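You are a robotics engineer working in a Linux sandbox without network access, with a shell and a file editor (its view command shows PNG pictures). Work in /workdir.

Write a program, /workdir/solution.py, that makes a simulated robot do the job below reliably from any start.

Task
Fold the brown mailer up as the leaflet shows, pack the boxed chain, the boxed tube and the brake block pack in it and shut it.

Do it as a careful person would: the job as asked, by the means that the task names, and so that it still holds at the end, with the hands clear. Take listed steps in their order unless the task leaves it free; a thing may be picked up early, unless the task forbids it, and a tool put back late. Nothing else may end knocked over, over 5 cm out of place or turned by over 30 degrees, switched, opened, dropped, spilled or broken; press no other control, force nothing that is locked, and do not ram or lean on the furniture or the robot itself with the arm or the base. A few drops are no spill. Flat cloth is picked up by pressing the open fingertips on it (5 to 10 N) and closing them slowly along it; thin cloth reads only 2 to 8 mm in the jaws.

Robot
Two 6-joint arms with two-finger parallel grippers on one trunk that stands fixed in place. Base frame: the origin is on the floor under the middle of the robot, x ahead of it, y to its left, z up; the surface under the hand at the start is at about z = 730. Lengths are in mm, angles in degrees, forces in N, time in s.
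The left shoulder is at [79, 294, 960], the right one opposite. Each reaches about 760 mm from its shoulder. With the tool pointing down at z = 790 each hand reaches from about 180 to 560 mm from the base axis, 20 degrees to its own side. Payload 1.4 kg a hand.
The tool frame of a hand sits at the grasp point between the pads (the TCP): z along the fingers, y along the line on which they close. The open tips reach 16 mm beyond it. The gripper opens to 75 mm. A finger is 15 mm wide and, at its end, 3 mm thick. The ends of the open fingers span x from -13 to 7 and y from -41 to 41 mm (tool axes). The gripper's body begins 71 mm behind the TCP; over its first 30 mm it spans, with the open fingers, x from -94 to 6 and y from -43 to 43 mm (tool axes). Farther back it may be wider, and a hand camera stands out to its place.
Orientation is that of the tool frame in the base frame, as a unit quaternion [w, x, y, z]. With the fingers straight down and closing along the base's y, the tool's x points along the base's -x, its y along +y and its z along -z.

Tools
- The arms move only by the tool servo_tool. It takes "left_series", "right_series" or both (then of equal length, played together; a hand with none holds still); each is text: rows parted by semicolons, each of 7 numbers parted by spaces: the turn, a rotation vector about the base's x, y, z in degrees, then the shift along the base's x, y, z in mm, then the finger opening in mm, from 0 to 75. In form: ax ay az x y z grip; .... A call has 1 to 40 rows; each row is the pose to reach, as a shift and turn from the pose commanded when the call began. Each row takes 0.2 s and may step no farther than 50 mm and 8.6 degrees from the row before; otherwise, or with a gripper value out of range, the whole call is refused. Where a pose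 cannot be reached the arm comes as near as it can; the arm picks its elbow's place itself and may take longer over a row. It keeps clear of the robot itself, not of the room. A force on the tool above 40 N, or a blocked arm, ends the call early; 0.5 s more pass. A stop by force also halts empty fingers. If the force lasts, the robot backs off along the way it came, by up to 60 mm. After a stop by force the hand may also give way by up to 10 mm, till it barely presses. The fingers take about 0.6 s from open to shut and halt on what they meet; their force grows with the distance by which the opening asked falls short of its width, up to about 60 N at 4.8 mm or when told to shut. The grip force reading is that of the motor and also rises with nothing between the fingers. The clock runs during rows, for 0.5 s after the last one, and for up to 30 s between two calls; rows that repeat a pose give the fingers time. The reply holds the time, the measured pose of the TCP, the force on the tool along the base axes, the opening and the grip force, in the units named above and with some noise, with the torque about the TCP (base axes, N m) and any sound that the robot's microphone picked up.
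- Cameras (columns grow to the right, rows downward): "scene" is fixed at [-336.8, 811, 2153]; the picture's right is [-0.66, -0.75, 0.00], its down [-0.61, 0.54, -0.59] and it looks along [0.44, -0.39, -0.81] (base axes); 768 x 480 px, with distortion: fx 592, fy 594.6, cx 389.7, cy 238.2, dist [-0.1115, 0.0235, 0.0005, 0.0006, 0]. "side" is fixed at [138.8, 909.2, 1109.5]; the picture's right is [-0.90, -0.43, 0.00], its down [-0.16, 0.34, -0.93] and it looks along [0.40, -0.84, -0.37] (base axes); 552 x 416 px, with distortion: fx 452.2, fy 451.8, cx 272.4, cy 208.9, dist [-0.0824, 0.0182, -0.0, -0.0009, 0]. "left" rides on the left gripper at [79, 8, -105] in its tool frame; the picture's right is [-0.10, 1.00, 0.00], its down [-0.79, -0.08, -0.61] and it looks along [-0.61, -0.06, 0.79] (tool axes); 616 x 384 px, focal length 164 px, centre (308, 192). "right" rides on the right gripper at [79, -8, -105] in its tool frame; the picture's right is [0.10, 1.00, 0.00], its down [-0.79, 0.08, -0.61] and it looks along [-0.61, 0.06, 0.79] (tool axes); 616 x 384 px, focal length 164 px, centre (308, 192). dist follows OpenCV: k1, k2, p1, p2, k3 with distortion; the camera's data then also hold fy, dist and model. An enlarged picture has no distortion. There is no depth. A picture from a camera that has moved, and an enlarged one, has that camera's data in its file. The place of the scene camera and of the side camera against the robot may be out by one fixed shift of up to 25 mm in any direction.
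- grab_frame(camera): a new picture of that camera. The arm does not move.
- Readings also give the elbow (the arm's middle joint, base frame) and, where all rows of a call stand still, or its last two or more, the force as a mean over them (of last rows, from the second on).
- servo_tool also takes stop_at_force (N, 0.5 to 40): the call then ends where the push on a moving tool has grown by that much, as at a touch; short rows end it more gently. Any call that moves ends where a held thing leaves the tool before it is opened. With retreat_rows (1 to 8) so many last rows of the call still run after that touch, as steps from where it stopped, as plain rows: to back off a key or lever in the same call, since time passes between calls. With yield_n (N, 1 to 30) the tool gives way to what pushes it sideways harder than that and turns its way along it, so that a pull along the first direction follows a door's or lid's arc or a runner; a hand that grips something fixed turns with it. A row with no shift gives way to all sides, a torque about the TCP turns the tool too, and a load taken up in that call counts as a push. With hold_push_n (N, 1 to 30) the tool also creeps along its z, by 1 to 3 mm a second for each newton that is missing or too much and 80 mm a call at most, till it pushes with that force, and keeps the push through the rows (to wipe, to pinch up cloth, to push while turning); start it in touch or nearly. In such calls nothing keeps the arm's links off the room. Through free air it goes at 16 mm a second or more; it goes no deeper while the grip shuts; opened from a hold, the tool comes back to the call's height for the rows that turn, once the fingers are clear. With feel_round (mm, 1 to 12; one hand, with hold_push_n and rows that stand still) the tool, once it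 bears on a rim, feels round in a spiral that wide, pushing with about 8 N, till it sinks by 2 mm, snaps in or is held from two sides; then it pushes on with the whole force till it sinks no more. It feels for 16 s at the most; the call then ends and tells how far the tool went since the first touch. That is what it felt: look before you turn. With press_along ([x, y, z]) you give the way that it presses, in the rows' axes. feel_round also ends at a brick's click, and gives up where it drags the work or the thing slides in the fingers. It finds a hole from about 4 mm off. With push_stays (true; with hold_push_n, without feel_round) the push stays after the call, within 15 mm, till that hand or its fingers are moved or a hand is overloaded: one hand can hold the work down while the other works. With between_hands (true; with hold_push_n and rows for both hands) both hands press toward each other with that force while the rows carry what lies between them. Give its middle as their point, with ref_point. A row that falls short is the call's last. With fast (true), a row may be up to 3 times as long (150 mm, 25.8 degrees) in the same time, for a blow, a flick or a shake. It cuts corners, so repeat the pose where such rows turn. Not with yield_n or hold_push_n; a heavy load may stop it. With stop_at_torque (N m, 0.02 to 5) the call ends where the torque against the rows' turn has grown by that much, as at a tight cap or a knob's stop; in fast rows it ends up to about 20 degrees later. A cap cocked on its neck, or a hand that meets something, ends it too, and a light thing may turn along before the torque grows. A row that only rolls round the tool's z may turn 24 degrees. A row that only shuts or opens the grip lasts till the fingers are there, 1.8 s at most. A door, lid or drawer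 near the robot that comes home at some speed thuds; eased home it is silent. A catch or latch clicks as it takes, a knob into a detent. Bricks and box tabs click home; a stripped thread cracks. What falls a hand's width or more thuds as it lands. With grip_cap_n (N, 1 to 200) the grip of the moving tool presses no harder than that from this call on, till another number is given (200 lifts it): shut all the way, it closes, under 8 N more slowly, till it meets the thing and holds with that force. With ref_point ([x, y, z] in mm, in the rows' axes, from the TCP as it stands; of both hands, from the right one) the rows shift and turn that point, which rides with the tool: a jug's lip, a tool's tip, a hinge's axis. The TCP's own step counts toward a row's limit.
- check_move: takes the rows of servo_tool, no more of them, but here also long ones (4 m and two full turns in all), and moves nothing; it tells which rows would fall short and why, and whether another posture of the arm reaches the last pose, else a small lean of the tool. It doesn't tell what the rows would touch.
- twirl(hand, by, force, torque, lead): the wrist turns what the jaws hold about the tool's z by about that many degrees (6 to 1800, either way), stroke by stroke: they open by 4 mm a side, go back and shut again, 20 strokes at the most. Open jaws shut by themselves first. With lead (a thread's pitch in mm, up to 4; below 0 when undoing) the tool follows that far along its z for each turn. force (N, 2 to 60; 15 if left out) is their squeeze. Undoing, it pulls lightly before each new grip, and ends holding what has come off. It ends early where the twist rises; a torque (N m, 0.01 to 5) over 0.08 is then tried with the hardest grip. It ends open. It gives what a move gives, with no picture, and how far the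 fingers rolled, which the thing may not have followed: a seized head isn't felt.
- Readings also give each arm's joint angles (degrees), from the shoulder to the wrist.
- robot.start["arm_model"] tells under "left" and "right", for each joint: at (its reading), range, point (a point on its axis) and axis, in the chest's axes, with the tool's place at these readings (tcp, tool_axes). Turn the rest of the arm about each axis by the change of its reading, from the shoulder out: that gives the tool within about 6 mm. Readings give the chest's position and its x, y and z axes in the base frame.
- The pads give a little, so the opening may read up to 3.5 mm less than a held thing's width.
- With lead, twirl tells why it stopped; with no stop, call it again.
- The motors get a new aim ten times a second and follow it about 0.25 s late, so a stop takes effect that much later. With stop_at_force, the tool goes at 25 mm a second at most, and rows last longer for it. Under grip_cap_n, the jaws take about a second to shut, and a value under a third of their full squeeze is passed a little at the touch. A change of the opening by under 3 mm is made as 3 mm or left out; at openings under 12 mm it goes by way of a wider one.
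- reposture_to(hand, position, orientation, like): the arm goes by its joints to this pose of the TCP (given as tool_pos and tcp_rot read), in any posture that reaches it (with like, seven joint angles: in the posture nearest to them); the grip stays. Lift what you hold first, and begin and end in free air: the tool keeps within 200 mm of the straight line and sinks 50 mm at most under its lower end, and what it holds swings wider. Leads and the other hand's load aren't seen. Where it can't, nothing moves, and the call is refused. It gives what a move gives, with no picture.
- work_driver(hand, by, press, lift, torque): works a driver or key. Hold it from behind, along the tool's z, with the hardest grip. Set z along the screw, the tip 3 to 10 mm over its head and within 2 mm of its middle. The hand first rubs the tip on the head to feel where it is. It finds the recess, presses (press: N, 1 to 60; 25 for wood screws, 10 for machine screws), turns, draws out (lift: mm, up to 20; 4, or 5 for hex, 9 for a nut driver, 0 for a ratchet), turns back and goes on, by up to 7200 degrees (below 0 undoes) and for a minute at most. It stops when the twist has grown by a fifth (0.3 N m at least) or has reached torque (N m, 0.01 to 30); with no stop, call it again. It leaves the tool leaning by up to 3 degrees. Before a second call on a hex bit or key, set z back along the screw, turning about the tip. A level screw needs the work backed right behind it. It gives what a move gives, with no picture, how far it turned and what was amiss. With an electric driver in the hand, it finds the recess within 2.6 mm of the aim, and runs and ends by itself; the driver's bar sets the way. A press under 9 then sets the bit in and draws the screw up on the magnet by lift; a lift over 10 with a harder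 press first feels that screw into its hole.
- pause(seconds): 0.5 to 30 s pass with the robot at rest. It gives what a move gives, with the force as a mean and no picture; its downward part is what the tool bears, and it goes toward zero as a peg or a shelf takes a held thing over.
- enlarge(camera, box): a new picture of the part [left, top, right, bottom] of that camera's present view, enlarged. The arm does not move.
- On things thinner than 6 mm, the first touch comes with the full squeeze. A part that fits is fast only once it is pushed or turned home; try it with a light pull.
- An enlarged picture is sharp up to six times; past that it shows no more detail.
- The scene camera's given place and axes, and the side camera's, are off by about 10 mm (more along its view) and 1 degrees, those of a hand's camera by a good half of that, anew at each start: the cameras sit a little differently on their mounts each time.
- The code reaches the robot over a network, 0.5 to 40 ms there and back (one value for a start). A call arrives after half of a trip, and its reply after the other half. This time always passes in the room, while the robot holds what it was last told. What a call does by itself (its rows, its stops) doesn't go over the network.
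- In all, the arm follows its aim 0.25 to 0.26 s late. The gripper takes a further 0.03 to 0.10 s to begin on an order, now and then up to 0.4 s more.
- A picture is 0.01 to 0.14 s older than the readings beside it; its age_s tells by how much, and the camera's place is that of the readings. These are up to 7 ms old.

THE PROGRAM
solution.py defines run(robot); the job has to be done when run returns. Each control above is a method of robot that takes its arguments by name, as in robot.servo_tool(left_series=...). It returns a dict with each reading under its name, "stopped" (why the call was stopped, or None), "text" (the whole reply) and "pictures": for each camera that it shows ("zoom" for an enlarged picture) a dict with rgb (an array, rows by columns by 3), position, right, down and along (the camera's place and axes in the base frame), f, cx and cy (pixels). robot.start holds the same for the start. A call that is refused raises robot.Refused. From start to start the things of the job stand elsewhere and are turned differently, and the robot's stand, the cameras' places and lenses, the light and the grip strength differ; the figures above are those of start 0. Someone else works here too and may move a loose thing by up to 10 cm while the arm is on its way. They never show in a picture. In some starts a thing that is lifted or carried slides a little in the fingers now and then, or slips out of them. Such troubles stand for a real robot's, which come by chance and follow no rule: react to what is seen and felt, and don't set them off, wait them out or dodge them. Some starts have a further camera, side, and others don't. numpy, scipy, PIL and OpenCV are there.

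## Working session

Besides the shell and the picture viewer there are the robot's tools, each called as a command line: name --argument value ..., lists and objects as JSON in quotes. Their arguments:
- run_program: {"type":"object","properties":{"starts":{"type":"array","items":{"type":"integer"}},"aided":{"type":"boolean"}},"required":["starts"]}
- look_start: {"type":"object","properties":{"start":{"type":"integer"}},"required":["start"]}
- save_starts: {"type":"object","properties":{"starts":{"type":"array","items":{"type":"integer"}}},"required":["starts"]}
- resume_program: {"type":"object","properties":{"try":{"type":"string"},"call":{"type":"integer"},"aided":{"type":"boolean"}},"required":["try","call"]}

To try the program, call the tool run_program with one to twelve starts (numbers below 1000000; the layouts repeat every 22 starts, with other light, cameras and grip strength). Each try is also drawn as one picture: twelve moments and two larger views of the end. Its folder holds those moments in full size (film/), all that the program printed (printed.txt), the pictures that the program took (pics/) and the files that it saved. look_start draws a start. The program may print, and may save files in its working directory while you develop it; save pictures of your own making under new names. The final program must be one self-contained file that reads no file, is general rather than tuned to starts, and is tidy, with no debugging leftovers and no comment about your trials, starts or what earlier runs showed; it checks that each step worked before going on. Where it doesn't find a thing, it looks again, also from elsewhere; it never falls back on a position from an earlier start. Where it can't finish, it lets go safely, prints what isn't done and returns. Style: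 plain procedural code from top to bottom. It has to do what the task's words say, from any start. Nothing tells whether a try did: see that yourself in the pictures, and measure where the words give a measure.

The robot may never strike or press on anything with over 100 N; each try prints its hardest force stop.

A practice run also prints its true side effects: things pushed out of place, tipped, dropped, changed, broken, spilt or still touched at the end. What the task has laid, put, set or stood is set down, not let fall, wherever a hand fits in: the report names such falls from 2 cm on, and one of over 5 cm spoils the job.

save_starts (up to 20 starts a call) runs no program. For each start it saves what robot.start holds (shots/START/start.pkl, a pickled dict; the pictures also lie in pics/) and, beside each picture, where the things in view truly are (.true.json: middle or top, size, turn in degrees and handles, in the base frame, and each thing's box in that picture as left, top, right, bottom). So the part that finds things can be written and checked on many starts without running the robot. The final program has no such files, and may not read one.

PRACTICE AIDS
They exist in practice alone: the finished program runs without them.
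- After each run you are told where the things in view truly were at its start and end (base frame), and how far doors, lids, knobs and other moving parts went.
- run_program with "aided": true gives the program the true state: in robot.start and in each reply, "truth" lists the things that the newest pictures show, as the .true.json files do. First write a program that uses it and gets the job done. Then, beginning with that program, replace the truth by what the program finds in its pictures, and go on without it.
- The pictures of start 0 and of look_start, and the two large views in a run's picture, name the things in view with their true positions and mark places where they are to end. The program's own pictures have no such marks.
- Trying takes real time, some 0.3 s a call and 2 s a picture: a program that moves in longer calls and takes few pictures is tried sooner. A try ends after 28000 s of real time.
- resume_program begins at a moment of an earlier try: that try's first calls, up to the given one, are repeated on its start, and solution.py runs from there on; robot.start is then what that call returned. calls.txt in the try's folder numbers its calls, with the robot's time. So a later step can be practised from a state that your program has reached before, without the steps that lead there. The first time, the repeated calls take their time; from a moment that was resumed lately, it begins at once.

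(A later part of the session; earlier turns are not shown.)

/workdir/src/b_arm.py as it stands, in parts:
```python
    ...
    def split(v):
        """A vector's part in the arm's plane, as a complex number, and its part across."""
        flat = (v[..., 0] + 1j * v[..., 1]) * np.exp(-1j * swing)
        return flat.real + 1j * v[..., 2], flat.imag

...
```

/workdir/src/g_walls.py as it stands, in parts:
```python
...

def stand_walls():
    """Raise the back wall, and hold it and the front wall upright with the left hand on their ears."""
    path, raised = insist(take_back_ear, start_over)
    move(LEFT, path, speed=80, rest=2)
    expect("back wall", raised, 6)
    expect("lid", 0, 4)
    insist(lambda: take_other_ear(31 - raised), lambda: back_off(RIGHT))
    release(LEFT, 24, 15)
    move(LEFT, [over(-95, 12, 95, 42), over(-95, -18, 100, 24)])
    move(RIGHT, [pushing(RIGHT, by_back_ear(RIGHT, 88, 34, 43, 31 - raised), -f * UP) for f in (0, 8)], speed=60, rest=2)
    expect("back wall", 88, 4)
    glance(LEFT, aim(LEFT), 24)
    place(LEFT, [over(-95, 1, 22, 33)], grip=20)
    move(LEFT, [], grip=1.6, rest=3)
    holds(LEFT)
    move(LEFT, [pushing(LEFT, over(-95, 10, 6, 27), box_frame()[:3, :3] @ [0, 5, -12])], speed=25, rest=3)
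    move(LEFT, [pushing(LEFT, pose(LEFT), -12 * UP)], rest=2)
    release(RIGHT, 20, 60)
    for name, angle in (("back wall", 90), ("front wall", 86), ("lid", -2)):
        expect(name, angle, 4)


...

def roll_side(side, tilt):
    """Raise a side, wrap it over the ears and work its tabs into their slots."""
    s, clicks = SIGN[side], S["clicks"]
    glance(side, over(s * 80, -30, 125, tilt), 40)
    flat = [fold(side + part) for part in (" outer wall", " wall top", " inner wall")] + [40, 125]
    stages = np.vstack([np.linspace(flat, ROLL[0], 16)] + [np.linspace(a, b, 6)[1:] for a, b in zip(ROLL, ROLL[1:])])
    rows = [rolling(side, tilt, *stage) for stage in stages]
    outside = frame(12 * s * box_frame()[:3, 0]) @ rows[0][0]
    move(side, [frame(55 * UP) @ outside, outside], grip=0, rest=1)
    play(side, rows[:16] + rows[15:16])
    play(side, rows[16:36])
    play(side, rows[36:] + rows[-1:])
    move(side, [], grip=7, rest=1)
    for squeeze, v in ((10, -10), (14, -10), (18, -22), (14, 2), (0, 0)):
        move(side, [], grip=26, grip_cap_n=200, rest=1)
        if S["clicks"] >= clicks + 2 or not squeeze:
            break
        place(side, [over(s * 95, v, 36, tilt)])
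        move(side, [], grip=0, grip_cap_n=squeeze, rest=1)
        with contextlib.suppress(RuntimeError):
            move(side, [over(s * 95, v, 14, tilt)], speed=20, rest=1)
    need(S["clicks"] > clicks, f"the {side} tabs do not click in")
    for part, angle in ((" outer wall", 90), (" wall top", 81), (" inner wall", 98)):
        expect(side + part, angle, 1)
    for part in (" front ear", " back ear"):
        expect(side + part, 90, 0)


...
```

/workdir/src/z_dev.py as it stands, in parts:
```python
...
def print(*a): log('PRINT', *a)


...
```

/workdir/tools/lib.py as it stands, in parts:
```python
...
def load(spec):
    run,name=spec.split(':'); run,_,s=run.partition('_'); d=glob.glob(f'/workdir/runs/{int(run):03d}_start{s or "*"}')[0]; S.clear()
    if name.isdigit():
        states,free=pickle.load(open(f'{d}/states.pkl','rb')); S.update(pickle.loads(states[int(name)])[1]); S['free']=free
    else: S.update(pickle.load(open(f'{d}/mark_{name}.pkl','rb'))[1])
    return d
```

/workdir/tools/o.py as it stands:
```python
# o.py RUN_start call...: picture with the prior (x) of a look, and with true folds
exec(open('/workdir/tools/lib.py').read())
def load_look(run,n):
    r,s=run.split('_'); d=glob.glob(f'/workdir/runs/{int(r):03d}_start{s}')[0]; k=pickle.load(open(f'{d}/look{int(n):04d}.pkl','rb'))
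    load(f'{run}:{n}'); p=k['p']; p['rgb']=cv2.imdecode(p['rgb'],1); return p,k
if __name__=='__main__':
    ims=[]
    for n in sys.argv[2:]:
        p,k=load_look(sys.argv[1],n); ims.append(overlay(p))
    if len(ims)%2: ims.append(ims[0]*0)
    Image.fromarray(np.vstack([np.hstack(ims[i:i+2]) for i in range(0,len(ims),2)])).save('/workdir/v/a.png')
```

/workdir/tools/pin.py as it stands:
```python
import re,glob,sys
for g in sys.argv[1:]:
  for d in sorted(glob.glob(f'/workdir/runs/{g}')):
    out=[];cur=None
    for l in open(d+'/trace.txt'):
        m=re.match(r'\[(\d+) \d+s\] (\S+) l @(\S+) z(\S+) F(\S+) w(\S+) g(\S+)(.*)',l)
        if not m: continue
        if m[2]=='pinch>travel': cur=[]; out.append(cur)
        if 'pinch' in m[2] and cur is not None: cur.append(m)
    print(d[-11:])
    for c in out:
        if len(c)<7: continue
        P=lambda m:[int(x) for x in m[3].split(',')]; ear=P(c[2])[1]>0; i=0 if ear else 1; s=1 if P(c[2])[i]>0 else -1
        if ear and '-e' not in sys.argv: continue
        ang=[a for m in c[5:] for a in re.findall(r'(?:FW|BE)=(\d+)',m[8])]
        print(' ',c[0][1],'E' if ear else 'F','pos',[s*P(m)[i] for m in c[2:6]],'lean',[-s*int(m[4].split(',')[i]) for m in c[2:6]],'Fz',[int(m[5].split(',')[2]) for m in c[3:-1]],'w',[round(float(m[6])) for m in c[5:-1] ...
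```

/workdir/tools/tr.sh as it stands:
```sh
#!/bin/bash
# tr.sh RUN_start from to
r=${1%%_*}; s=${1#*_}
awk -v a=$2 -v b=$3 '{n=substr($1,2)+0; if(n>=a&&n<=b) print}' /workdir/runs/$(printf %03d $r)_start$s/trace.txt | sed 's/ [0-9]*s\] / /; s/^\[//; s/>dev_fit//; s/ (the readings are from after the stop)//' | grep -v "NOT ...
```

```bash
cd /workdir && for s in 1 30 22; do n=$(grep "MARK stand_walls" runs/089_start$s/log.txt | sed 's/^\[\([0-9]*\).*/\1/'); echo == $s; tools/tr.sh 89_$s $((n-11)) $((n+12)) | grep -v MARK | sed 's/>keep//; s/stand_walls/sw/; s/roll_side/rs/'; done
```

```text
== 1
287 sw l @-97,-19,99 z1,26 F-4,-3,-1 w23.9 g0
288 sw r @94,14,32 z0,41 F1,-3,7 w2.0 g56 M397,146,-58
289 sw>glance l @-98,-22,97 z1,25 F-4,-3,-1 w23.9 g0
290 fit glance l ok 81/99:0.31 err1,-1,-1 BW=87 !LBE95/87
291 sw>place l @-98,-6,19 z1,33 F1,1,3 w20.0 g0
292 sw>place l @-93,4,22 z0,33 F1,0,0 w20.0 g0
293 sw l @-95,2,22 z0,33 F0,0,0 w2.9 g10 LBE=91 LFE=91
294 sw l @-98,10,6 z1,28 F-1,-8,21 w2.9 g8 M397,147,-59 LBE=89 LFE=89 LOW=26 RBE=89
295 sw l @-98,8,5 z2,29 F3,1,16 w3.1 g11 LOW=22
296 sw>release r @91,15,34 z0,42 F0,1,2 w2.0 g57
297 sw>release r @91,15,33 z0,42 F0,1,2 w20.0 g0 M397,147,-59,t1 LBE=90
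298 sw>release r @89,-22,75 z0,42 F-1,5,-2 w20.0 g0
299 rs>glance r @82,-30,125 z0,28 F3,-8,0 w40.0 g0 BW=88
300 fit glance r ok 75/105:0.23 err-2,3,0 LID=3 !LBE95/90 !LOW29/22 !RBE95/89
301 join_walls>rs r @228,-21,50 z0,18 F-1,0,2 w0.0 g44
302 join_walls>rs r @112,-20,100 z1,29 F4,-7,1 w52.4 g0 M397,147,-59 LBE=89 RBE=90 RFE=91 RIW=10 ROW=90 RWT=16
303 join_walls>rs r @77,-17,39 z0,29 F2,-6,4 w46.3 g2 FW=78 RBE=91 RFE=95 RIW=70 RWT=56
304 join_walls>rs r @94,-15,18 z0,30 F2,-10,16 w14.4 g13 FW=80 RBE=90 RFE=90 RIW=116
305 join_walls>rs r @95,-15,17 z1,30 F0,-3,16 w8.6 g22 RIW=122 RWT=58
306 join_walls>rs r @91,-17,10 z-1,29 F1,-5,3 w25.7 g0 FW=81 RIW=117 RWT=46
307 rs>place r @91,-9,35 z0,28 F-1,-2,-3 w25.7 g1 M397,147,-59,t1 LBE=90 LFE=90 RFE=89 RIW=109 ROW=89
308 rs>place r @93,-10,36 z-1,28 F-3,5,-4 w25.7 g1 LFE=89 RIW=110
309 join_walls>rs r @97,-11,36 z0,28 F-2,7,0 w10.3 g11 LFE=90 RFE=90 RIW=123 ROW=90 RWT=52
310 join_walls>rs r @96,-9,21 z0,28 F1,-3,9 w9.5 g7 M398,148,-59 LFE=89 RIW=121 RWT=58
== 30
268 sw l @-93,-14,101 z0,26 F-3,-4,-1 w24.0 g0
269 sw r @94,17,36 z0,42 F1,-2,7 w2.0 g58 M416,145,-62 RBE=89
270 sw>glance l @-93,-16,101 z0,25 F-4,-3,0 w24.0 g0
271 fit glance l ok 91/113:0.32 err-4,7,1 BW=88
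272 sw>place l @-94,3,23 z0,33 F-2,-3,2 w20.0 g0 M414,143,-60 LFE=84 LOW=31 RBE=90
273 sw>place l @-97,0,21 z0,33 F-2,0,-1 w20.0 g0
274 sw l @-96,-1,20 z0,33 F-3,-2,2 w2.8 g9 LBE=86 LFE=86
275 sw l @-94,18,8 z-1,29 F-1,-6,16 w2.8 g16 M419,149,-65 LBE=94 LFE=94 RBE=86
276 sw l @-94,16,7 z0,28 F0,-1,16 w2.8 g16
277 sw>release r @97,15,36 z0,42 F-1,3,2 w2.0 g58
278 sw>release r @98,14,36 z0,42 F-1,3,0 w20.0 g0 LBE=93
279 sw>release r @95,-24,79 z-1,42 F-1,6,-2 w20.0 g0
280 rs>glance r @81,-30,127 z0,28 F3,-9,0 w40.0 g0 BW=91 FW=88 LID=-2
281 fit glance r ok 73/96:0.27 err-5,8,1 FW=88 BW=91 !LFE88/94
282 join_walls>rs r @225,-23,54 z0,18 F0,-1,2 w0.0 g44
283 join_walls>rs r @114,-19,100 z1,29 F5,-9,4 w53.0 g0 RBE=89 RIW=15 ROW=87 RWT=19
284 join_walls>rs r @77,-17,40 z0,29 F1,0,6 w46.7 g2 RBE=90 RFE=90 RIW=59 ROW=90 RWT=68
285 join_walls>rs r @95,-19,9 z0,29 F2,-7,3 w11.0 g1 M419,150,-65 RIW=113 RWT=65
286 join_walls>rs r @95,-20,9 z0,29 F-2,5,5 w8.6 g28 RIW=114 RWT=66
287 join_walls>rs r @93,-20,9 z0,29 F1,-4,2 w25.8 g0 RIW=108 ROW=89 RWT=61
288 rs>place r @92,-12,33 z-1,28 F-1,-1,-3 w25.8 g0 M419,150,-64 RIW=102 ROW=88 RWT=54
289 rs>place r @93,-10,36 z-1,28 F-2,-1,-4 w25.8 g1 M420,150,-64 LFE=93
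290 join_walls>rs r @98,-10,37 z0,28 F-1,0,0 w8.8 g13 M419,150,-64 LFE=94 RIW=121 ROW=90 RWT=58
291 join_walls>rs r @97,-10,29 z1,28 F4,-14,26 w8.4 g35 M420,151,-64 LFE=93 RIW=120 RWT=60
== 22
260 sw l @-95,-13,99 z0,25 F-4,-4,0 w24.0 g0
261 sw r @94,15,34 z0,42 F0,5,6 w1.9 g60 M417,155,-61 RBE=89
262 sw>glance l @-96,-14,99 z0,25 F-4,-2,0 w24.0 g0
263 fit glance l ok 85/105:0.32 err-4,2,1 BW=88 !RBE94/89
264 sw>place l @-96,1,20 z0,32 F1,1,0 w19.9 g0
265 sw>place l @-96,0,20 z0,33 F3,4,-4 w19.9 g0
266 sw l @-96,0,21 z0,33 F2,1,0 w2.7 g12 M418,155,-61 LBE=88 LFE=88
267 sw l @-96,14,6 z-1,28 F-2,-9,16 w2.9 g13 M420,159,-64 LBE=93 LFE=93 RBE=86
268 sw l @-96,12,5 z-1,27 F-2,-5,25 w2.9 g13
269 sw>release r @94,15,35 z0,42 F2,-6,0 w1.9 g60
270 sw>release r @94,15,35 z0,42 F-1,1,0 w19.9 g0
271 sw>release r @92,-23,78 z-1,42 F0,6,-3 w19.9 g0
272 rs>glance r @81,-29,128 z0,28 F0,2,2 w40.0 g0 BW=89 FW=91
273 fit glance r ok 70/102:0.20 err-6,2,1 FW=91 BW=89 LID=-1
274 join_walls>rs r @226,-22,53 z0,18 F0,-2,1 w0.0 g45
275 join_walls>rs r @112,-20,99 z1,28 F5,-9,2 w52.4 g0 RBE=90 RFE=90 RIW=11 ROW=90 RWT=14
276 join_walls>rs r @77,-19,40 z0,29 F0,0,7 w46.5 g0 RIW=23 RWT=100
277 join_walls>rs r @91,-18,19 z0,29 F1,-4,22 w15.3 g33 RIW=98 RWT=73
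278 join_walls>rs r @94,-18,19 z0,29 F1,-3,17 w8.7 g19 M421,159,-64 FW=90 LBE=92 RIW=104 RWT=76
279 join_walls>rs r @95,-21,8 z0,28 F1,-1,4 w25.9 g0 RIW=101 RWT=79
280 rs>place r @95,-10,34 z0,28 F0,-1,-3 w25.9 g0 RIW=100
281 rs>place r @95,-10,35 z0,28 F0,-1,-4 w25.9 g0
282 NOTE heard click, click
282 join_walls>rs r @95,-10,35 z0,28 F-4,10,0 w9.0 g30 RWT=80
283 join_walls>rs r @97,-11,29 z0,28 F1,-6,26 w9.0 g29
```

```bash
cd /workdir && cat > tools/rl.py <<'E'
import re,glob,sys
for g in sys.argv[1:]:
  for d in sorted(glob.glob(f'/workdir/runs/{g}')):
    A={};out=[];k=None
    for l in open(d+'/trace.txt'):
        if ' fit ' not in l: A.update({a:int(b) for a,b in re.findall(r'(\w+)=(-?\d+)',l)})
        if 'heard' in l and out: out[-1]+=' CLICK'*l.count('click'); k=None
        m=re.match(r'\[(\d+) \d+s\] (\S+) ([lr]) @(\S+) z(\S+) F(\S+) w(\S+) g(\S+)(.*)',l)
        if not m: continue
        if m[2].startswith('roll_side>glance') : k=0; s=m[3].upper(); out.append(f"{d[-11:].split('/')[-1]} {m[1]} {s} FW{A['FW']} BW{A['BW']}"); continue
        if k is not None:
            k+=1
            if 3<=k<=5: out[-1]+=f" | @{m[4]} F{m[6].split(',')[2]} w{float(m[7]):.0f} g{m[8]} T{A[s+'WT']} I{A[s+'IW']}"+(f" FW{A['FW']}" if k==3 else '')
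    print(*out,sep='\n')
E
python3 tools/rl.py 086_start3 '088_*' '089_*' | grep .
```

```text
086_start3 389 R FW90 BW89 | @77,-19,40 F5 w46 g0 T100 I25 FW90 | @91,-18,20 F21 w15 g22 T72 I99 CLICK CLICK
086_start3 404 L FW88 BW88 | @-78,-19,35 F6 w44 g3 T100 I30 FW88 | @-95,-20,7 F1 w13 g0 T70 I108 | @94,0,9 F4 w9 g40 T70 I108 CLICK CLICK
088_start1 273 R FW87 BW90 | @77,-19,38 F5 w46 g0 T100 I25 FW87 | @93,-17,19 F20 w15 g20 T72 I100 | @94,-17,18 F18 w9 g40 T73 I107 CLICK CLICK
088_start1 293 L FW87 BW88 | @-76,-20,35 F4 w46 g1 T99 I30 FW87 | @-94,-18,8 F0 w12 g3 T70 I108 | @96,-3,9 F4 w9 g36 T70 I108 CLICK CLICK
088_start11 272 R FW90 BW90 | @78,-18,40 F5 w46 g1 T99 I26 FW90 | @92,-17,19 F21 w14 g23 T71 I102 | @95,-17,19 F20 w9 g37 T77 I104 CLICK CLICK
088_start11 292 L FW91 BW90 | @-77,-21,36 F6 w46 g0 T99 I27 FW91 | @-94,-21,7 F-1 w13 g0 T70 I109 | @97,-4,8 F4 w9 g40 T69 I109 CLICK CLICK
088_start2 246 R FW84 BW86 | @77,-18,39 F4 w46 g0 T92 I33 FW84 | @91,-17,17 F17 w14 g12 T70 I103 | @93,-17,17 F16 w9 g20 T71 I110 CLICK CLICK
088_start2 266 L FW87 BW86 | @-77,-21,35 F5 w46 g0 T98 I32 FW87 | @-94,-18,8 F3 w11 g4 T70 I108 | @97,-4,8 F5 w9 g35 T70 I108 CLICK CLICK
089_start1 299 R FW77 BW88 | @77,-17,39 F4 w46 g2 T56 I70 FW78 | @94,-15,18 F16 w14 g13 T56 I116 | @95,-15,17 F16 w9 g22 T58 I122
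089_start22 272 R FW91 BW89 | @77,-19,40 F7 w46 g0 T100 I23 FW91 | @91,-18,19 F22 w15 g33 T73 I98 | @94,-18,19 F17 w9 g19 T76 I104 CLICK CLICK
089_start22 292 L FW90 BW88 | @-77,-18,34 F6 w46 g0 T99 I30 FW90 CLICK CLICK
089_start26 246 R FW89 BW88 | @77,-19,39 F5 w46 g0 T99 I25 FW90 | @90,-18,18 F22 w15 g30 T73 I98 | @94,-17,17 F20 w9 g37 T74 I106 CLICK CLICK
089_start26 266 L FW90 BW88 | @-76,-22,35 F5 w47 g0 T99 I28 FW90 | @-94,-22,8 F-1 w12 g0 T70 I109 | @96,-8,5 F4 w9 g38 T69 I109 CLICK CLICK
089_start27 259 R FW88 BW90 | @77,-18,40 F6 w47 g0 T99 I26 FW88 | @94,-19,10 F1 w9 g31 T72 I108 | @-93,10,5 F4 w3 g10 T79 I101 CLICK CLICK
089_start27 280 L FW88 BW89 | @-76,-23,34 F4 w46 g0 T100 I29 FW88 | @-96,-24,5 F4 w14 g1 T80 I100 CLICK CLICK
089_start29 259 R FW91 BW89 | @77,-18,39 F4 w46 g0 T99 I27 FW91 | @94,-16,16 F7 w9 g36 T74 I107 | @93,-16,15 F14 w9 g40 T75 I105 CLICK CLICK
089_start29 279 L FW91 BW89 | @-76,-19,36 F5 w46 g0 T99 I29 FW91 | @-94,-18,9 F3 w12 g6 T69 I108 | @95,-2,10 F4 w9 g41 T69 I108 CLICK CLICK
089_start30 280 R FW88 BW91 | @77,-17,40 F6 w47 g2 T68 I59 FW88 | @95,-19,9 F3 w11 g1 T65 I113 | @95,-20,9 F5 w9 g28 T66 I114
089_start34 301 R FW76 BW89 | @76,-17,40 F6 w46 g0 T52 I76 FW77 | @93,-15,20 F21 w14 g17 T54 I118 | @95,-15,19 F18 w9 g18 T57 I122
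089_start36 269 R FW91 BW90 | @77,-19,39 F6 w47 g0 T99 I24 FW91 | @93,-17,19 F21 w15 g23 T73 I98 | @95,-17,19 F19 w9 g23 T75 I105 CLICK CLICK
089_start36 289 L FW91 BW88 | @-75,-21,35 F6 w47 g1 T100 I28 FW91 | @-92,-20,17 F20 w16 g26 T74 I97 | @93,-3,8 F4 w9 g36 T70 I103
```

```bash
cd /workdir && for s in 27 29 22; do n=$(grep "MARK pack" runs/089_start$s/log.txt | sed 's/^\[\([0-9]*\).*/\1/'); echo == $s; tools/tr.sh 89_$s $((n+40)) 999 | grep " fit " | grep "TF\|LID" | cut -c1-90; done; tools/tr.sh 89_26 486 502 | sed 's/>keep//'; tools/tr.sh 89_22 60 68 | sed 's/>keep//'; python3 tools/pin.py '089_*' -e | cut -c1-170
```

```text
== 27
465 fit look l ok 71/95:0.25 err12,1,1 LID=2 TF=44
465 fit look l ok 80/107:0.26 err12,1,0 TF=36 !TF36/41
473 fit look l ok 48/78:0.13 46/79:0.09 err12,1,0 LID=5 TF=90 !LID5/14 !TF90/41
473 fit look l ok 62/103:0.12 54/96:0.08 err12,1,0 TF=70 !LID5/14 !TF70/41
481 fit look l ok 48/74:0.15 44/71:0.13 err12,0,0 LID=17 TF=92 !TF92/41
481 fit look l ok 52/79:0.17 53/79:0.18 err12,0,0 !TF90/41
488 fit look l ok 37/57:0.13 35/54:0.13 err13,0,0 LID=36 !LID36/-2 !TF90/33
488 fit look l ok 67/98:0.19 err13,0,0 LID=-3 TF=97 !TF97/33
495 fit look l ok 36/54:0.15 35/54:0.14 err13,0,0 LID=36 !LID36/-2 !TF97/33
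495 fit look l ok 67/98:0.19 err13,0,0 LID=-3 TF=100 !TF100/33
502 fit look l ok 35/56:0.11 34/57:0.08 err13,0,1 LID=36 !LID36/-2 !TF100/33
502 fit look l ok 63/99:0.15 62/95:0.16 err13,0,0 LID=-3 TF=102 !TF102/33
== 29
446 fit look l ok 76/103:0.24 err-5,6,1 LID=3 TF=44
446 fit look l ok 86/116:0.25 err-6,6,1 TF=37 !TF37/43
454 fit look l ok 55/82:0.18 err-6,6,0 LID=7 TF=90 !LID7/15 !TF90/43
454 fit look l ok 65/103:0.15 62/104:0.12 err-6,6,0 TF=70 !LID7/15 !TF70/43
462 fit look l ok 52/78:0.17 err-5,6,0 LID=18 TF=92 !TF92/43
462 fit look l ok 57/85:0.18 err-4,6,0 TF=82 !TF82/43
469 fit look l ok 39/57:0.16 36/53:0.16 err-5,6,0 LID=36 !TF82/42
469 fit look l ok 57/98:0.10 54/96:0.08 err-5,6,0 LID=94 !LID94/37 !TF81/42
== 22
504 fit look l ok 77/97:0.30 err-4,-1,0 LID=4 TF=44
504 fit look l ok 85/109:0.29 err-4,-1,0 TF=38
512 fit look l ok 71/92:0.27 err-4,-2,0 LID=-0 TF=90
519 fit look l ok 41/55:0.22 err-4,-1,1 LID=36
519 fit look l ok 51/69:0.23 err-4,-2,1 LID=34 TF=83 !TF83/90
531 fit look l ok 58/73:0.28 err-4,-1,1 LID=88 TF=90 !LID88/72 !TF90/102
531 fit look l ok 61/72:0.33 err-4,-1,1 LID=76 TF=86 !TF86/102
543 fit look l ok 58/73:0.28 err-5,-2,1 LID=88 TF=90 !LID88/73 !TF90/102
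543 fit look l ok 79/95:0.33 err-4,-1,1 LID=77 TF=92 !TF92/102
554 fit look l ok 62/74:0.33 err-4,-1,1 LID=88 TF=90
554 fit look l ok 87/102:0.36 err-4,-1,1 LID=93
486 tuck_in>wait l @16,-61,56 z0,4 F-3,-5,14 w69.4 g0 TF=90
487 shut_lid>tuck_in l @16,-61,115 z1,4 F0,0,-3 w69.7 g0 LID=77 TF=100
488 look>travel l @0,-44,187 z0,5 F0,-1,0 w0.0 g38
489 fit look l ok 60/73:0.31 err-7,-10,-2 LID=88 TF=90 !LID88/77 !TF90/100
489 fit look l ok 77/94:0.32 err-7,-10,-2 LID=79 TF=88 !TF88/100
490 tuck_in>travel l @15,-56,144 z0,9 F-1,5,1 w74.9 g0
491 tuck_in>place l @15,-34,118 z0,10 F-1,0,2 w74.9 g0
492 tuck_in>place l @15,-33,116 z0,10 F1,-7,0 w74.9 g0
493 tuck_in>go_through l @17,-40,75 z1,36 F-1,-5,14 w38.7 g0 M450,150,-118 BW=89 FW=91 LID=90 TF=92
494 tuck_in>go_through l @14,-63,59 z-1,3 F-2,1,3 w68.4 g0 FW=90 LID=91 TF=91
495 shut_lid>tuck_in l @14,-63,58 z-1,3 F-1,0,6 w68.4 g0 LID=92
496 shut_lid>tuck_in l @14,-63,57 z0,3 F-1,-1,13 w68.1 g0
497 tuck_in>wait l @14,-63,57 z0,3 F-2,-1,13 w68.1 g0
498 shut_lid>tuck_in l @15,-63,115 z0,3 F0,0,-3 w68.4 g0 LID=89
499 look>travel l @0,-44,186 z0,5 F1,-5,-1 w0.0 g43
500 fit look l ok 61/72:0.33 err-8,-10,-1 LID=88 TF=90
500 fit look l ok 84/101:0.34 err-8,-10,-1 LID=93
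500 MARK shut_lid real 1639 M450,150,-118 FW=90 LFE=90 LIW=94 LLW=93 LWT=85 LID=89 RFE=90 RIW=98 RLW=90 RWT=81 TF=91
501 park>travel l @-172,-268,201 z0,0 F-4,4,0 w0.0 g43
502 after>wait l @-172,-269,201 z0,0 F-5,4,1 w0.0 g43
502 END M450,150,-118 FW=90 LBE=90 LFE=90 LIW=94 LLW=93 LOW=90 LWT=85 LID=89 RFE=90 TF=91
502 MARK after real 1644 M450,150,-118 FW=90 LBE=90 LFE=90 LIW=94 LLW=93 LOW=90 LWT=85 LID=89 RFE=90 TF=91
502 real time 1644
60 fit look l ok 55/71:0.27 err-4,1,1 FW=19
60 fit look l ok 87/110:0.30 err-4,1,1 FW=17
61 pinch>travel l @-47,-97,45 z0,2 F0,-1,3 w74.8 g0
62 pinch>place l @-47,-91,6 z0,2 F-1,-1,1 w74.8 g0
63 pinch>place l @-45,-90,7 z0,2 F-2,-2,4 w74.8 g0
64 raise_flap>pinch l @-46,-90,2 z0,2 F2,1,20 w74.5 g0
65 pinch>press l @-46,-94,0 z0,1 F1,-1,27 w74.4 g0
66 raise_flap>pinch l @-45,-93,0 z0,1 F1,3,26 w65.0 g13 M405,268,-61
67 pinch>press l @-45,-88,7 z0,-9 F2,-3,28 w64.0 g7 FW=29
68 STOPPED press stopped in row 3 (left hand): the force on the tool passed its limit at 40 N; the commanded pose is now the measured one
68 pinch>press l @-45,-89,11 z0,-13 F3,3,4 w60.4 g4 M406,268,-61 FW=34
/089_start1
  47 F pos [88, 89, 97, 95] lean [3, 3, 1, 2] Fz [14, 23, 23, 27, 30, 29, 30] w [70, 69, 68, 67, 66] > 13 27 41 20
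  60 F pos [90, 90, 98, 93] lean [2, 2, 0, 1] Fz [13, 24, 22] w [65] > 19 25
  72 F pos [83, 90, 98, 94] lean [4, 4, 1, 2] Fz [26, 26, 25, 26, 29, 33, 32] w [61, 52, 50, 49, 49] > 26 51 65 76 43
  225 E pos [118, 119, 119, 118] lean [3, 2, 2, 2] Fz [12, 24, 24, 22, 19, 20, 20] w [65, 53, 40, 42, 42] > 25 54 80 89 50
089_start22
  48 F pos [87, 89, 93, 94] lean [3, 3, 1, 1] Fz [24, 25, 26, 29, 25, 28, 28] w [70, 69, 67, 63, 63] > 12 26 38 17
  61 F pos [90, 90, 94, 93] lean [2, 2, 1, 1] Fz [20, 27, 26, 28] w [65, 64] > 29 34
  190 E pos [118, 118, 121, 120] lean [3, 3, 2, 2] Fz [11, 21, 20, 18, 16, 16, 17] w [63, 56, 46, 45, 45] > 39 91 51 64 35
089_start26
  48 F pos [87, 87, 91, 91] lean [3, 3, 1, 2] Fz [9, 29, 29, 30, 30, 28, 27] w [70, 69, 67, 63, 63] > 11 25 37 17
089_start27
  48 F pos [89, 90, 95, 95] lean [3, 3, 1, 1] Fz [19, 26, 26, 27, 24, 29, 29] w [68, 67, 54, 53, 53] > 12 6
  61 F pos [89, 90, 95, 94] lean [2, 2, 1, 1] Fz [12, 26, 24, 28, 27, 28, 27] w [66, 66, 62, 60, 60] > 18 30 42 20
089_start29
  48 F pos [88, 88, 91, 90] lean [3, 3, 1, 2] Fz [8, 27, 27, 28, 27, 25, 27] w [67, 66, 64, 54, 53] > 11 24 11
  61 F pos [89, 90, 92, 91] lean [2, 2, 1, 2] Fz [7, 27, 26, 27, 28, 28, 27] w [62, 61, 58, 56, 56] > 12 23 34 47 23
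089_start30
  69 F pos [88, 88, 92, 92] lean [3, 3, 1, 1] Fz [20, 28, 29, 28, 28, 28, 28] w [70, 69, 68, 66, 66] > 12 25 39 18
  82 F pos [90, 90, 93, 92] lean [2, 2, 1, 1] Fz [16, 28, 27, 28, 26, 26, 26] w [63, 62, 57, 54, 54] > 30 43 55 29
089_start34
  55 F pos [88, 88, 96, 97] lean [3, 3, 1, 1] Fz [20, 23, 22, 24, 28, 25, 22] w [67, 66, 66, 61, 54] > 13 26 38 13 12
  68 F pos [89, 90, 98, 96] lean [3, 2, 1, 1] Fz [16, 21, 21, 26, 30, 25, 24] w [65, 64, 63, 56, 56] > 24 38 47 22
  81 F pos [84, 87, 94, 96] lean [4, 3, 2, 2] Fz [24, 22, 22] w [51] > 32 23
  90 F pos [87, 88, 95, 91] lean [2, 1, 0, 1] Fz [15, 22, 22, 28, 28, 27, 27] w [61, 59, 57, 53, 53] > 26 39 53 66 36
  195 E pos [119, 120, 123, 122] lean [3, 3, 2, 2] Fz [6, 18, 18, 16, 12, 16, 16] w [59, 52, 42, 41, 41] > 24 23 39 60 74 41
089_start36
  48 F pos [87, 88, 92, 92] lean [3, 3, 1, 2] Fz [10, 27, 25, 26, 25, 25, 24] w [67, 66, 66, 63, 63] > 12 25 38 18
  163 E pos [119, 119, 122, 121] lean [3, 3, 2, 2] Fz [6, 15, 15, 15, 14, 16, 15] w [60, 50, 48, 47, 47] > 35 48 60 32
```

```bash
cd /workdir && cat > tools/ld.py <<'E'
import pickle,glob,sys,re
for a in sys.argv[1:]:
    r,s=a.split('_'); d=f'/workdir/runs/{int(r):03d}_start{s}'; C=pickle.load(open(d+'/calls.pkl','rb')); print('==',a)
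    L=[m for l in open(d+'/trace.txt') if (m:=re.match(r'\[(\d+) \d+s\] (\S+) ([lr]) (@\S+ z\S+ F\S+ w\S+)',l))]
    base=int(re.findall(r'^\[(\d+)',open(d+'/trace.txt').read(),re.M)[-1])-len(C)
    for m in L:
        if re.search(sys.argv[0] and __import__('os').environ.get('K','tuck_in'),m[2]) and 'travel' not in m[2] and 'place' not in m[2]:
            T={t['name'].replace('brown mailer ',''):t for t in C[int(m[1])-base-1][2].get('truth',[])}
            print(m[1],m[4],*[f"{''.join(w[0] for w in k.split()).upper()}={T[k]['now']}" for k in ('lid','tuck flap','back wall','front wall','left lid wing','right lid wing') if k in T])
E
python3 tools/ld.py 89_22 89_26 88_2 88_11; K=squeeze_tuck python3 tools/ld.py 89_27 89_29 89_22 89_26
```

```text
== 89_22
523 @14,-39,72 z0,35 F0,-2,3 w39.8 L=74.7 TF=110.1 BW=91.3 FW=89.5 LLW=92.5 RLW=88.6
524 @13,-55,61 z0,5 F0,0,6 w68.7 L=88.3 TF=92.1 BW=91.3 FW=89.2 LLW=92.5 RLW=88.9
525 @14,-55,59 z0,5 F0,1,5 w68.8 L=90.1 TF=91.6 BW=91.3 FW=89.2 LLW=92.5 RLW=89.0
526 @13,-55,57 z0,5 F-2,1,12 w68.5 L=91.1 TF=91.4 BW=91.3 FW=89.2 LLW=92.5 RLW=89.0
527 @14,-55,56 z0,5 F-2,0,16 w68.5 L=91.1 TF=91.4 BW=91.2 FW=89.3 LLW=92.5 RLW=89.0
528 @14,-55,56 z0,5 F-2,1,15 w68.5 L=91.3 TF=90.9 BW=91.0 FW=89.4 LLW=92.5 RLW=89.0
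529 @12,-54,115 z1,5 F0,1,-3 w68.7 L=72.5 TF=101.8 FW=89.4 LLW=92.5 RLW=89.0
535 @13,-40,73 z0,35 F1,-3,8 w39.4 L=75.6 TF=107.5 BW=90.9 FW=89.4 LLW=92.5 RLW=89.0
536 @12,-60,59 z0,4 F0,0,3 w68.8 L=90.3 TF=91.3 FW=89.3 LLW=92.5 RLW=89.0
537 @12,-60,58 z0,4 F0,-1,7 w68.8 L=91.2 TF=91.3 FW=89.3 LLW=92.5 RLW=89.0
538 @13,-60,57 z0,4 F1,-1,12 w68.8 L=91.2 TF=91.3 FW=89.3 LLW=92.5 RLW=89.0
539 @13,-60,56 z0,4 F-1,-2,17 w68.7 L=91.4 TF=91.0 FW=89.3 LLW=92.5 RLW=89.0
540 @13,-59,56 z0,4 F-1,-4,17 w68.7 L=91.5 TF=90.7 FW=89.4 LLW=92.5 RLW=89.0
541 @12,-58,113 z1,4 F-2,2,-2 w68.8 L=72.7 TF=101.6 FW=89.4 LLW=92.5 RLW=89.0
547 @15,-39,74 z0,36 F-2,-3,9 w39.0 L=75.3 TF=107.0 BW=90.3 FW=91.2 LLW=92.5 RLW=89.0
548 @12,-61,59 z0,4 F2,-2,3 w71.2 L=90.6 TF=91.3 FW=89.4 LLW=92.5 RLW=89.0
549 @13,-61,58 z0,4 F0,-4,8 w71.1 L=91.2 TF=91.3 FW=89.4 LLW=92.5 RLW=89.0
550 @13,-60,57 z0,4 F0,-6,13 w71.0 L=91.3 TF=91.2 FW=89.4 LLW=92.5 RLW=89.0
551 @13,-60,57 z0,4 F-1,-5,13 w71.0 L=91.3 TF=91.0 FW=89.4 LLW=92.5 RLW=89.0
552 @13,-58,116 z0,4 F0,0,-3 w71.1 L=90.4 TF=91.0 FW=89.4 LLW=92.5 RLW=89.0
== 89_26
468 @15,-39,84 z0,25 F0,-1,0 w40.0 L=68.3 TF=105.3 BW=91.3 FW=90.9 LLW=93.4 RLW=89.7
469 @17,-40,73 z0,35 F-1,0,5 w39.3 L=74.1 TF=109.0 BW=91.2 FW=90.5 LLW=93.4 RLW=89.7
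470 @14,-57,61 z0,5 F-1,1,5 w68.1 L=88.2 TF=91.6 BW=91.3 FW=89.2 LLW=93.4 RLW=89.7
471 @15,-57,58 z0,5 F0,1,4 w68.1 L=90.1 TF=91.0 BW=91.3 FW=89.2 LLW=93.4 RLW=89.7
472 @15,-57,57 z0,5 F-1,2,11 w71.0 L=91.5 TF=90.4 BW=90.9 FW=89.3 LLW=93.4 RLW=89.7
473 @15,-57,56 z0,5 F0,-1,14 w71.0 L=91.5 TF=90.4 BW=90.9 FW=89.3 LLW=93.4 RLW=89.7
474 @15,-57,56 z0,5 F-1,-1,13 w71.0 L=91.5 TF=90.2 BW=90.9 FW=89.4 LLW=93.4 RLW=89.7
475 @17,-56,115 z1,5 F-1,-1,-3 w71.0 L=74.5 TF=100.9 FW=89.4 LLW=93.4 RLW=89.7
481 @17,-39,75 z0,35 F-1,-6,11 w39.5 L=74.2 TF=103.7 BW=90.6 FW=91.3 LLW=93.4 RLW=89.7
482 @14,-62,59 z0,4 F0,2,3 w69.7 L=90.4 TF=91.2 FW=89.5 LLW=93.4 RLW=89.7
483 @14,-62,57 z0,4 F0,-2,4 w69.7 L=91.3 TF=91.0 FW=89.5 LLW=93.4 RLW=89.7
484 @14,-62,57 z0,4 F0,-1,10 w69.4 L=91.3 TF=90.9 FW=89.5 LLW=93.4 RLW=89.7
485 @15,-62,56 z0,4 F-3,-5,14 w69.4 L=91.5 TF=90.7 FW=89.5 LLW=93.4 RLW=89.7
486 @16,-61,56 z0,4 F-3,-5,14 w69.4 L=91.5 TF=90.5 FW=89.5 LLW=93.4 RLW=89.7
487 @16,-61,115 z1,4 F0,0,-3 w69.7 L=76.9 TF=99.7 FW=89.5 LLW=93.4 RLW=89.7
493 @17,-40,75 z1,36 F-1,-5,14 w38.7 L=89.9 TF=91.9 BW=89.4 FW=91.0 LLW=93.4 RLW=89.7
494 @14,-63,59 z-1,3 F-2,1,3 w68.4 L=90.8 TF=91.1 FW=89.8 LLW=93.4 RLW=89.7
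495 @14,-63,58 z-1,3 F-1,0,6 w68.4 L=91.5 TF=90.9 FW=89.7 LLW=93.4 RLW=89.7
496 @14,-63,57 z0,3 F-1,-1,13 w68.1 L=91.5 TF=90.9 FW=89.7 LLW=93.4 RLW=89.7
497 @14,-63,57 z0,3 F-2,-1,13 w68.1 L=91.5 TF=90.7 FW=89.7 LLW=93.4 RLW=89.7
498 @15,-63,115 z0,3 F0,0,-3 w68.4 L=88.9 TF=90.7 FW=89.6 LLW=93.4 RLW=89.7
== 88_2
477 @15,-40,72 z0,35 F1,-7,10 w38.6 L=75.4 TF=109.4 BW=91.0 FW=89.4 LLW=92.5 RLW=91.0
478 @14,-57,60 z0,5 F1,-5,4 w71.1 L=89.1 TF=90.6 BW=91.3 FW=89.1 LLW=92.5 RLW=91.0
479 @14,-57,58 z0,5 F-1,0,4 w71.1 L=90.6 TF=89.8 BW=91.3 FW=89.1 LLW=92.5 RLW=91.0
480 @14,-56,57 z0,5 F-1,2,13 w70.8 L=91.1 TF=89.6 BW=91.2 FW=89.2 LLW=92.5 RLW=91.0
481 @14,-56,57 z0,5 F-2,1,12 w71.0 L=91.2 TF=89.3 BW=91.1 FW=89.3 LLW=92.5 RLW=91.0
482 @15,-55,114 z0,5 F0,1,-3 w71.0 L=91.1 TF=89.3 FW=89.3 LLW=92.5 RLW=91.0
== 88_11
470 @15,-39,74 z0,36 F1,1,3 w39.4 L=73.4 TF=105.0 BW=91.3 FW=89.6 LLW=90.8 RLW=90.1
471 @15,-58,61 z0,5 F0,-3,3 w68.2 L=87.5 TF=92.1 FW=89.2 LLW=90.8 RLW=90.1
472 @16,-58,59 z0,4 F0,1,5 w68.2 L=89.3 TF=90.4 BW=91.3 FW=89.1 LLW=90.8 RLW=90.1
473 @15,-58,56 z0,5 F-2,1,8 w68.2 L=91.1 TF=90.1 BW=91.3 FW=89.2 LLW=90.8 RLW=90.1
474 @16,-59,55 z0,4 F1,-6,12 w70.8 L=91.5 TF=89.6 BW=90.8 FW=89.3 LLW=90.8 RLW=90.1
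475 @16,-59,55 z0,4 F0,-6,12 w71.1 L=91.5 TF=89.4 BW=90.8 FW=89.4 LLW=90.8 RLW=90.1
476 @18,-57,114 z0,4 F-1,2,-3 w71.1 L=78.4 TF=98.9 FW=89.4 LLW=90.8 RLW=90.1
482 @15,-41,74 z0,35 F-4,-6,10 w38.7 L=78.4 TF=100.1 BW=90.8 FW=91.3 LLW=90.8 RLW=90.1
483 @15,-64,60 z0,3 F1,-4,3 w69.5 L=89.9 TF=90.1 FW=89.6 LLW=90.8 RLW=90.1
484 @15,-64,57 z0,3 F0,-2,6 w69.5 L=91.5 TF=89.8 FW=89.6 LLW=90.8 RLW=90.1
485 @15,-64,57 z0,3 F0,-2,11 w69.3 L=91.5 TF=89.8 FW=89.6 LLW=90.8 RLW=90.1
486 @15,-64,56 z0,3 F-2,-2,16 w69.3 L=91.5 TF=89.8 FW=89.6 LLW=90.8 RLW=90.1
487 @16,-64,56 z0,3 F-2,-2,16 w69.3 L=91.5 TF=89.5 FW=89.6 LLW=90.8 RLW=90.1
488 @16,-63,115 z0,3 F0,3,-2 w69.5 L=90.3 TF=89.5 FW=89.6 LLW=90.8 RLW=90.1
== 89_27
469 @25,57,142 z0,2 F1,-9,-1 w21.8 L=22.5 TF=41.2 BW=91.2 FW=89.8 LLW=92.3 RLW=89.2
470 @25,57,142 z0,2 F1,-9,0 w21.8 L=22.5 TF=41.2 BW=91.2 FW=89.8 LLW=92.3 RLW=89.2
471 @26,52,197 z1,2 F2,-10,-4 w50.2 L=15.6 TF=41.1 BW=91.2 FW=89.8 LLW=92.3 RLW=89.2
477 @25,58,141 z0,2 F0,-1,1 w19.7 L=25.2 TF=41.2 BW=91.3 FW=89.8 LLW=92.3 RLW=89.2
478 @25,58,141 z0,2 F0,-1,2 w19.7 L=25.2 TF=41.2 BW=91.3 FW=89.8 LLW=92.3 RLW=89.2
479 @26,51,195 z0,2 F-1,4,2 w52.8 L=16.3 TF=41.1 BW=91.2 FW=89.8 LLW=92.3 RLW=89.2
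== 89_29
450 @25,56,143 z0,2 F0,2,2 w22.2 L=24.4 TF=42.6 BW=90.9 FW=89.4 LLW=90.3 RLW=88.9
451 @25,56,143 z0,2 F0,2,3 w22.2 L=24.3 TF=42.6 BW=90.9 FW=89.4 LLW=90.3 RLW=88.9
452 @25,53,198 z0,2 F0,-11,-3 w50.4 L=16.4 TF=42.5 BW=91.2 FW=89.4 LLW=90.3 RLW=88.9
458 @24,57,141 z0,2 F0,-11,-2 w20.5 L=19.4 TF=42.5 BW=90.5 LLW=90.3 RLW=88.9
459 @24,57,141 z0,2 F1,-11,-2 w20.5 L=19.4 TF=42.5 BW=90.5 LLW=90.3 RLW=88.9
460 @24,54,199 z0,2 F0,-12,-4 w50.6 L=16.5 TF=42.4 BW=91.2 FW=89.5 LLW=90.3 RLW=88.9
== 89_22
508 @23,51,144 z0,0 F0,0,5 w23.1 L=-0.9 TF=149.6 BW=89.6 LLW=92.5 RLW=86.9
509 @23,51,143 z0,0 F2,-10,0 w20.6 L=0.1 TF=152.8 BW=89.6 LLW=92.5 RLW=86.9
510 @21,53,199 z0,2 F3,-12,-4 w52.9 L=-1.4 TF=92.2 BW=89.5 LLW=92.5 RLW=86.9
== 89_26
453 @27,48,141 z1,0 F1,-11,3 w21.6 L=0.4 TF=151.9 BW=89.7 LLW=93.4 RLW=89.7
454 @27,48,141 z1,0 F1,-11,2 w21.6 L=0.4 TF=151.9 BW=89.7 LLW=93.4 RLW=89.7
455 @25,52,196 z0,2 F1,-12,-3 w50.7 L=-1.0 TF=91.6 BW=89.6 LLW=93.4 RLW=89.7
```

```bash
cd /workdir && cat tools/o2.py; python3 tools/o2.py 89_27:465 89_27:473 89_22:512 89_29:469
```

```text
# o2.py RUN_start:call ... overlay with true folds
__name__='x'
exec(open('/workdir/tools/o.py').read())
ims=[]
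for a in sys.argv[1:]:
    p,k=load_look(*a.split(':')); T=k['truth']
    for x in FOLDS:
        if x in T: expect(x,T[x]['now'],1)
    ims.append(overlay(p))
if len(ims)%2: ims.append(ims[0]*0)
Image.fromarray(np.vstack([np.hstack(ims[i:i+2]) for i in range(0,len(ims),2)])).save('/workdir/v/a.png')
```

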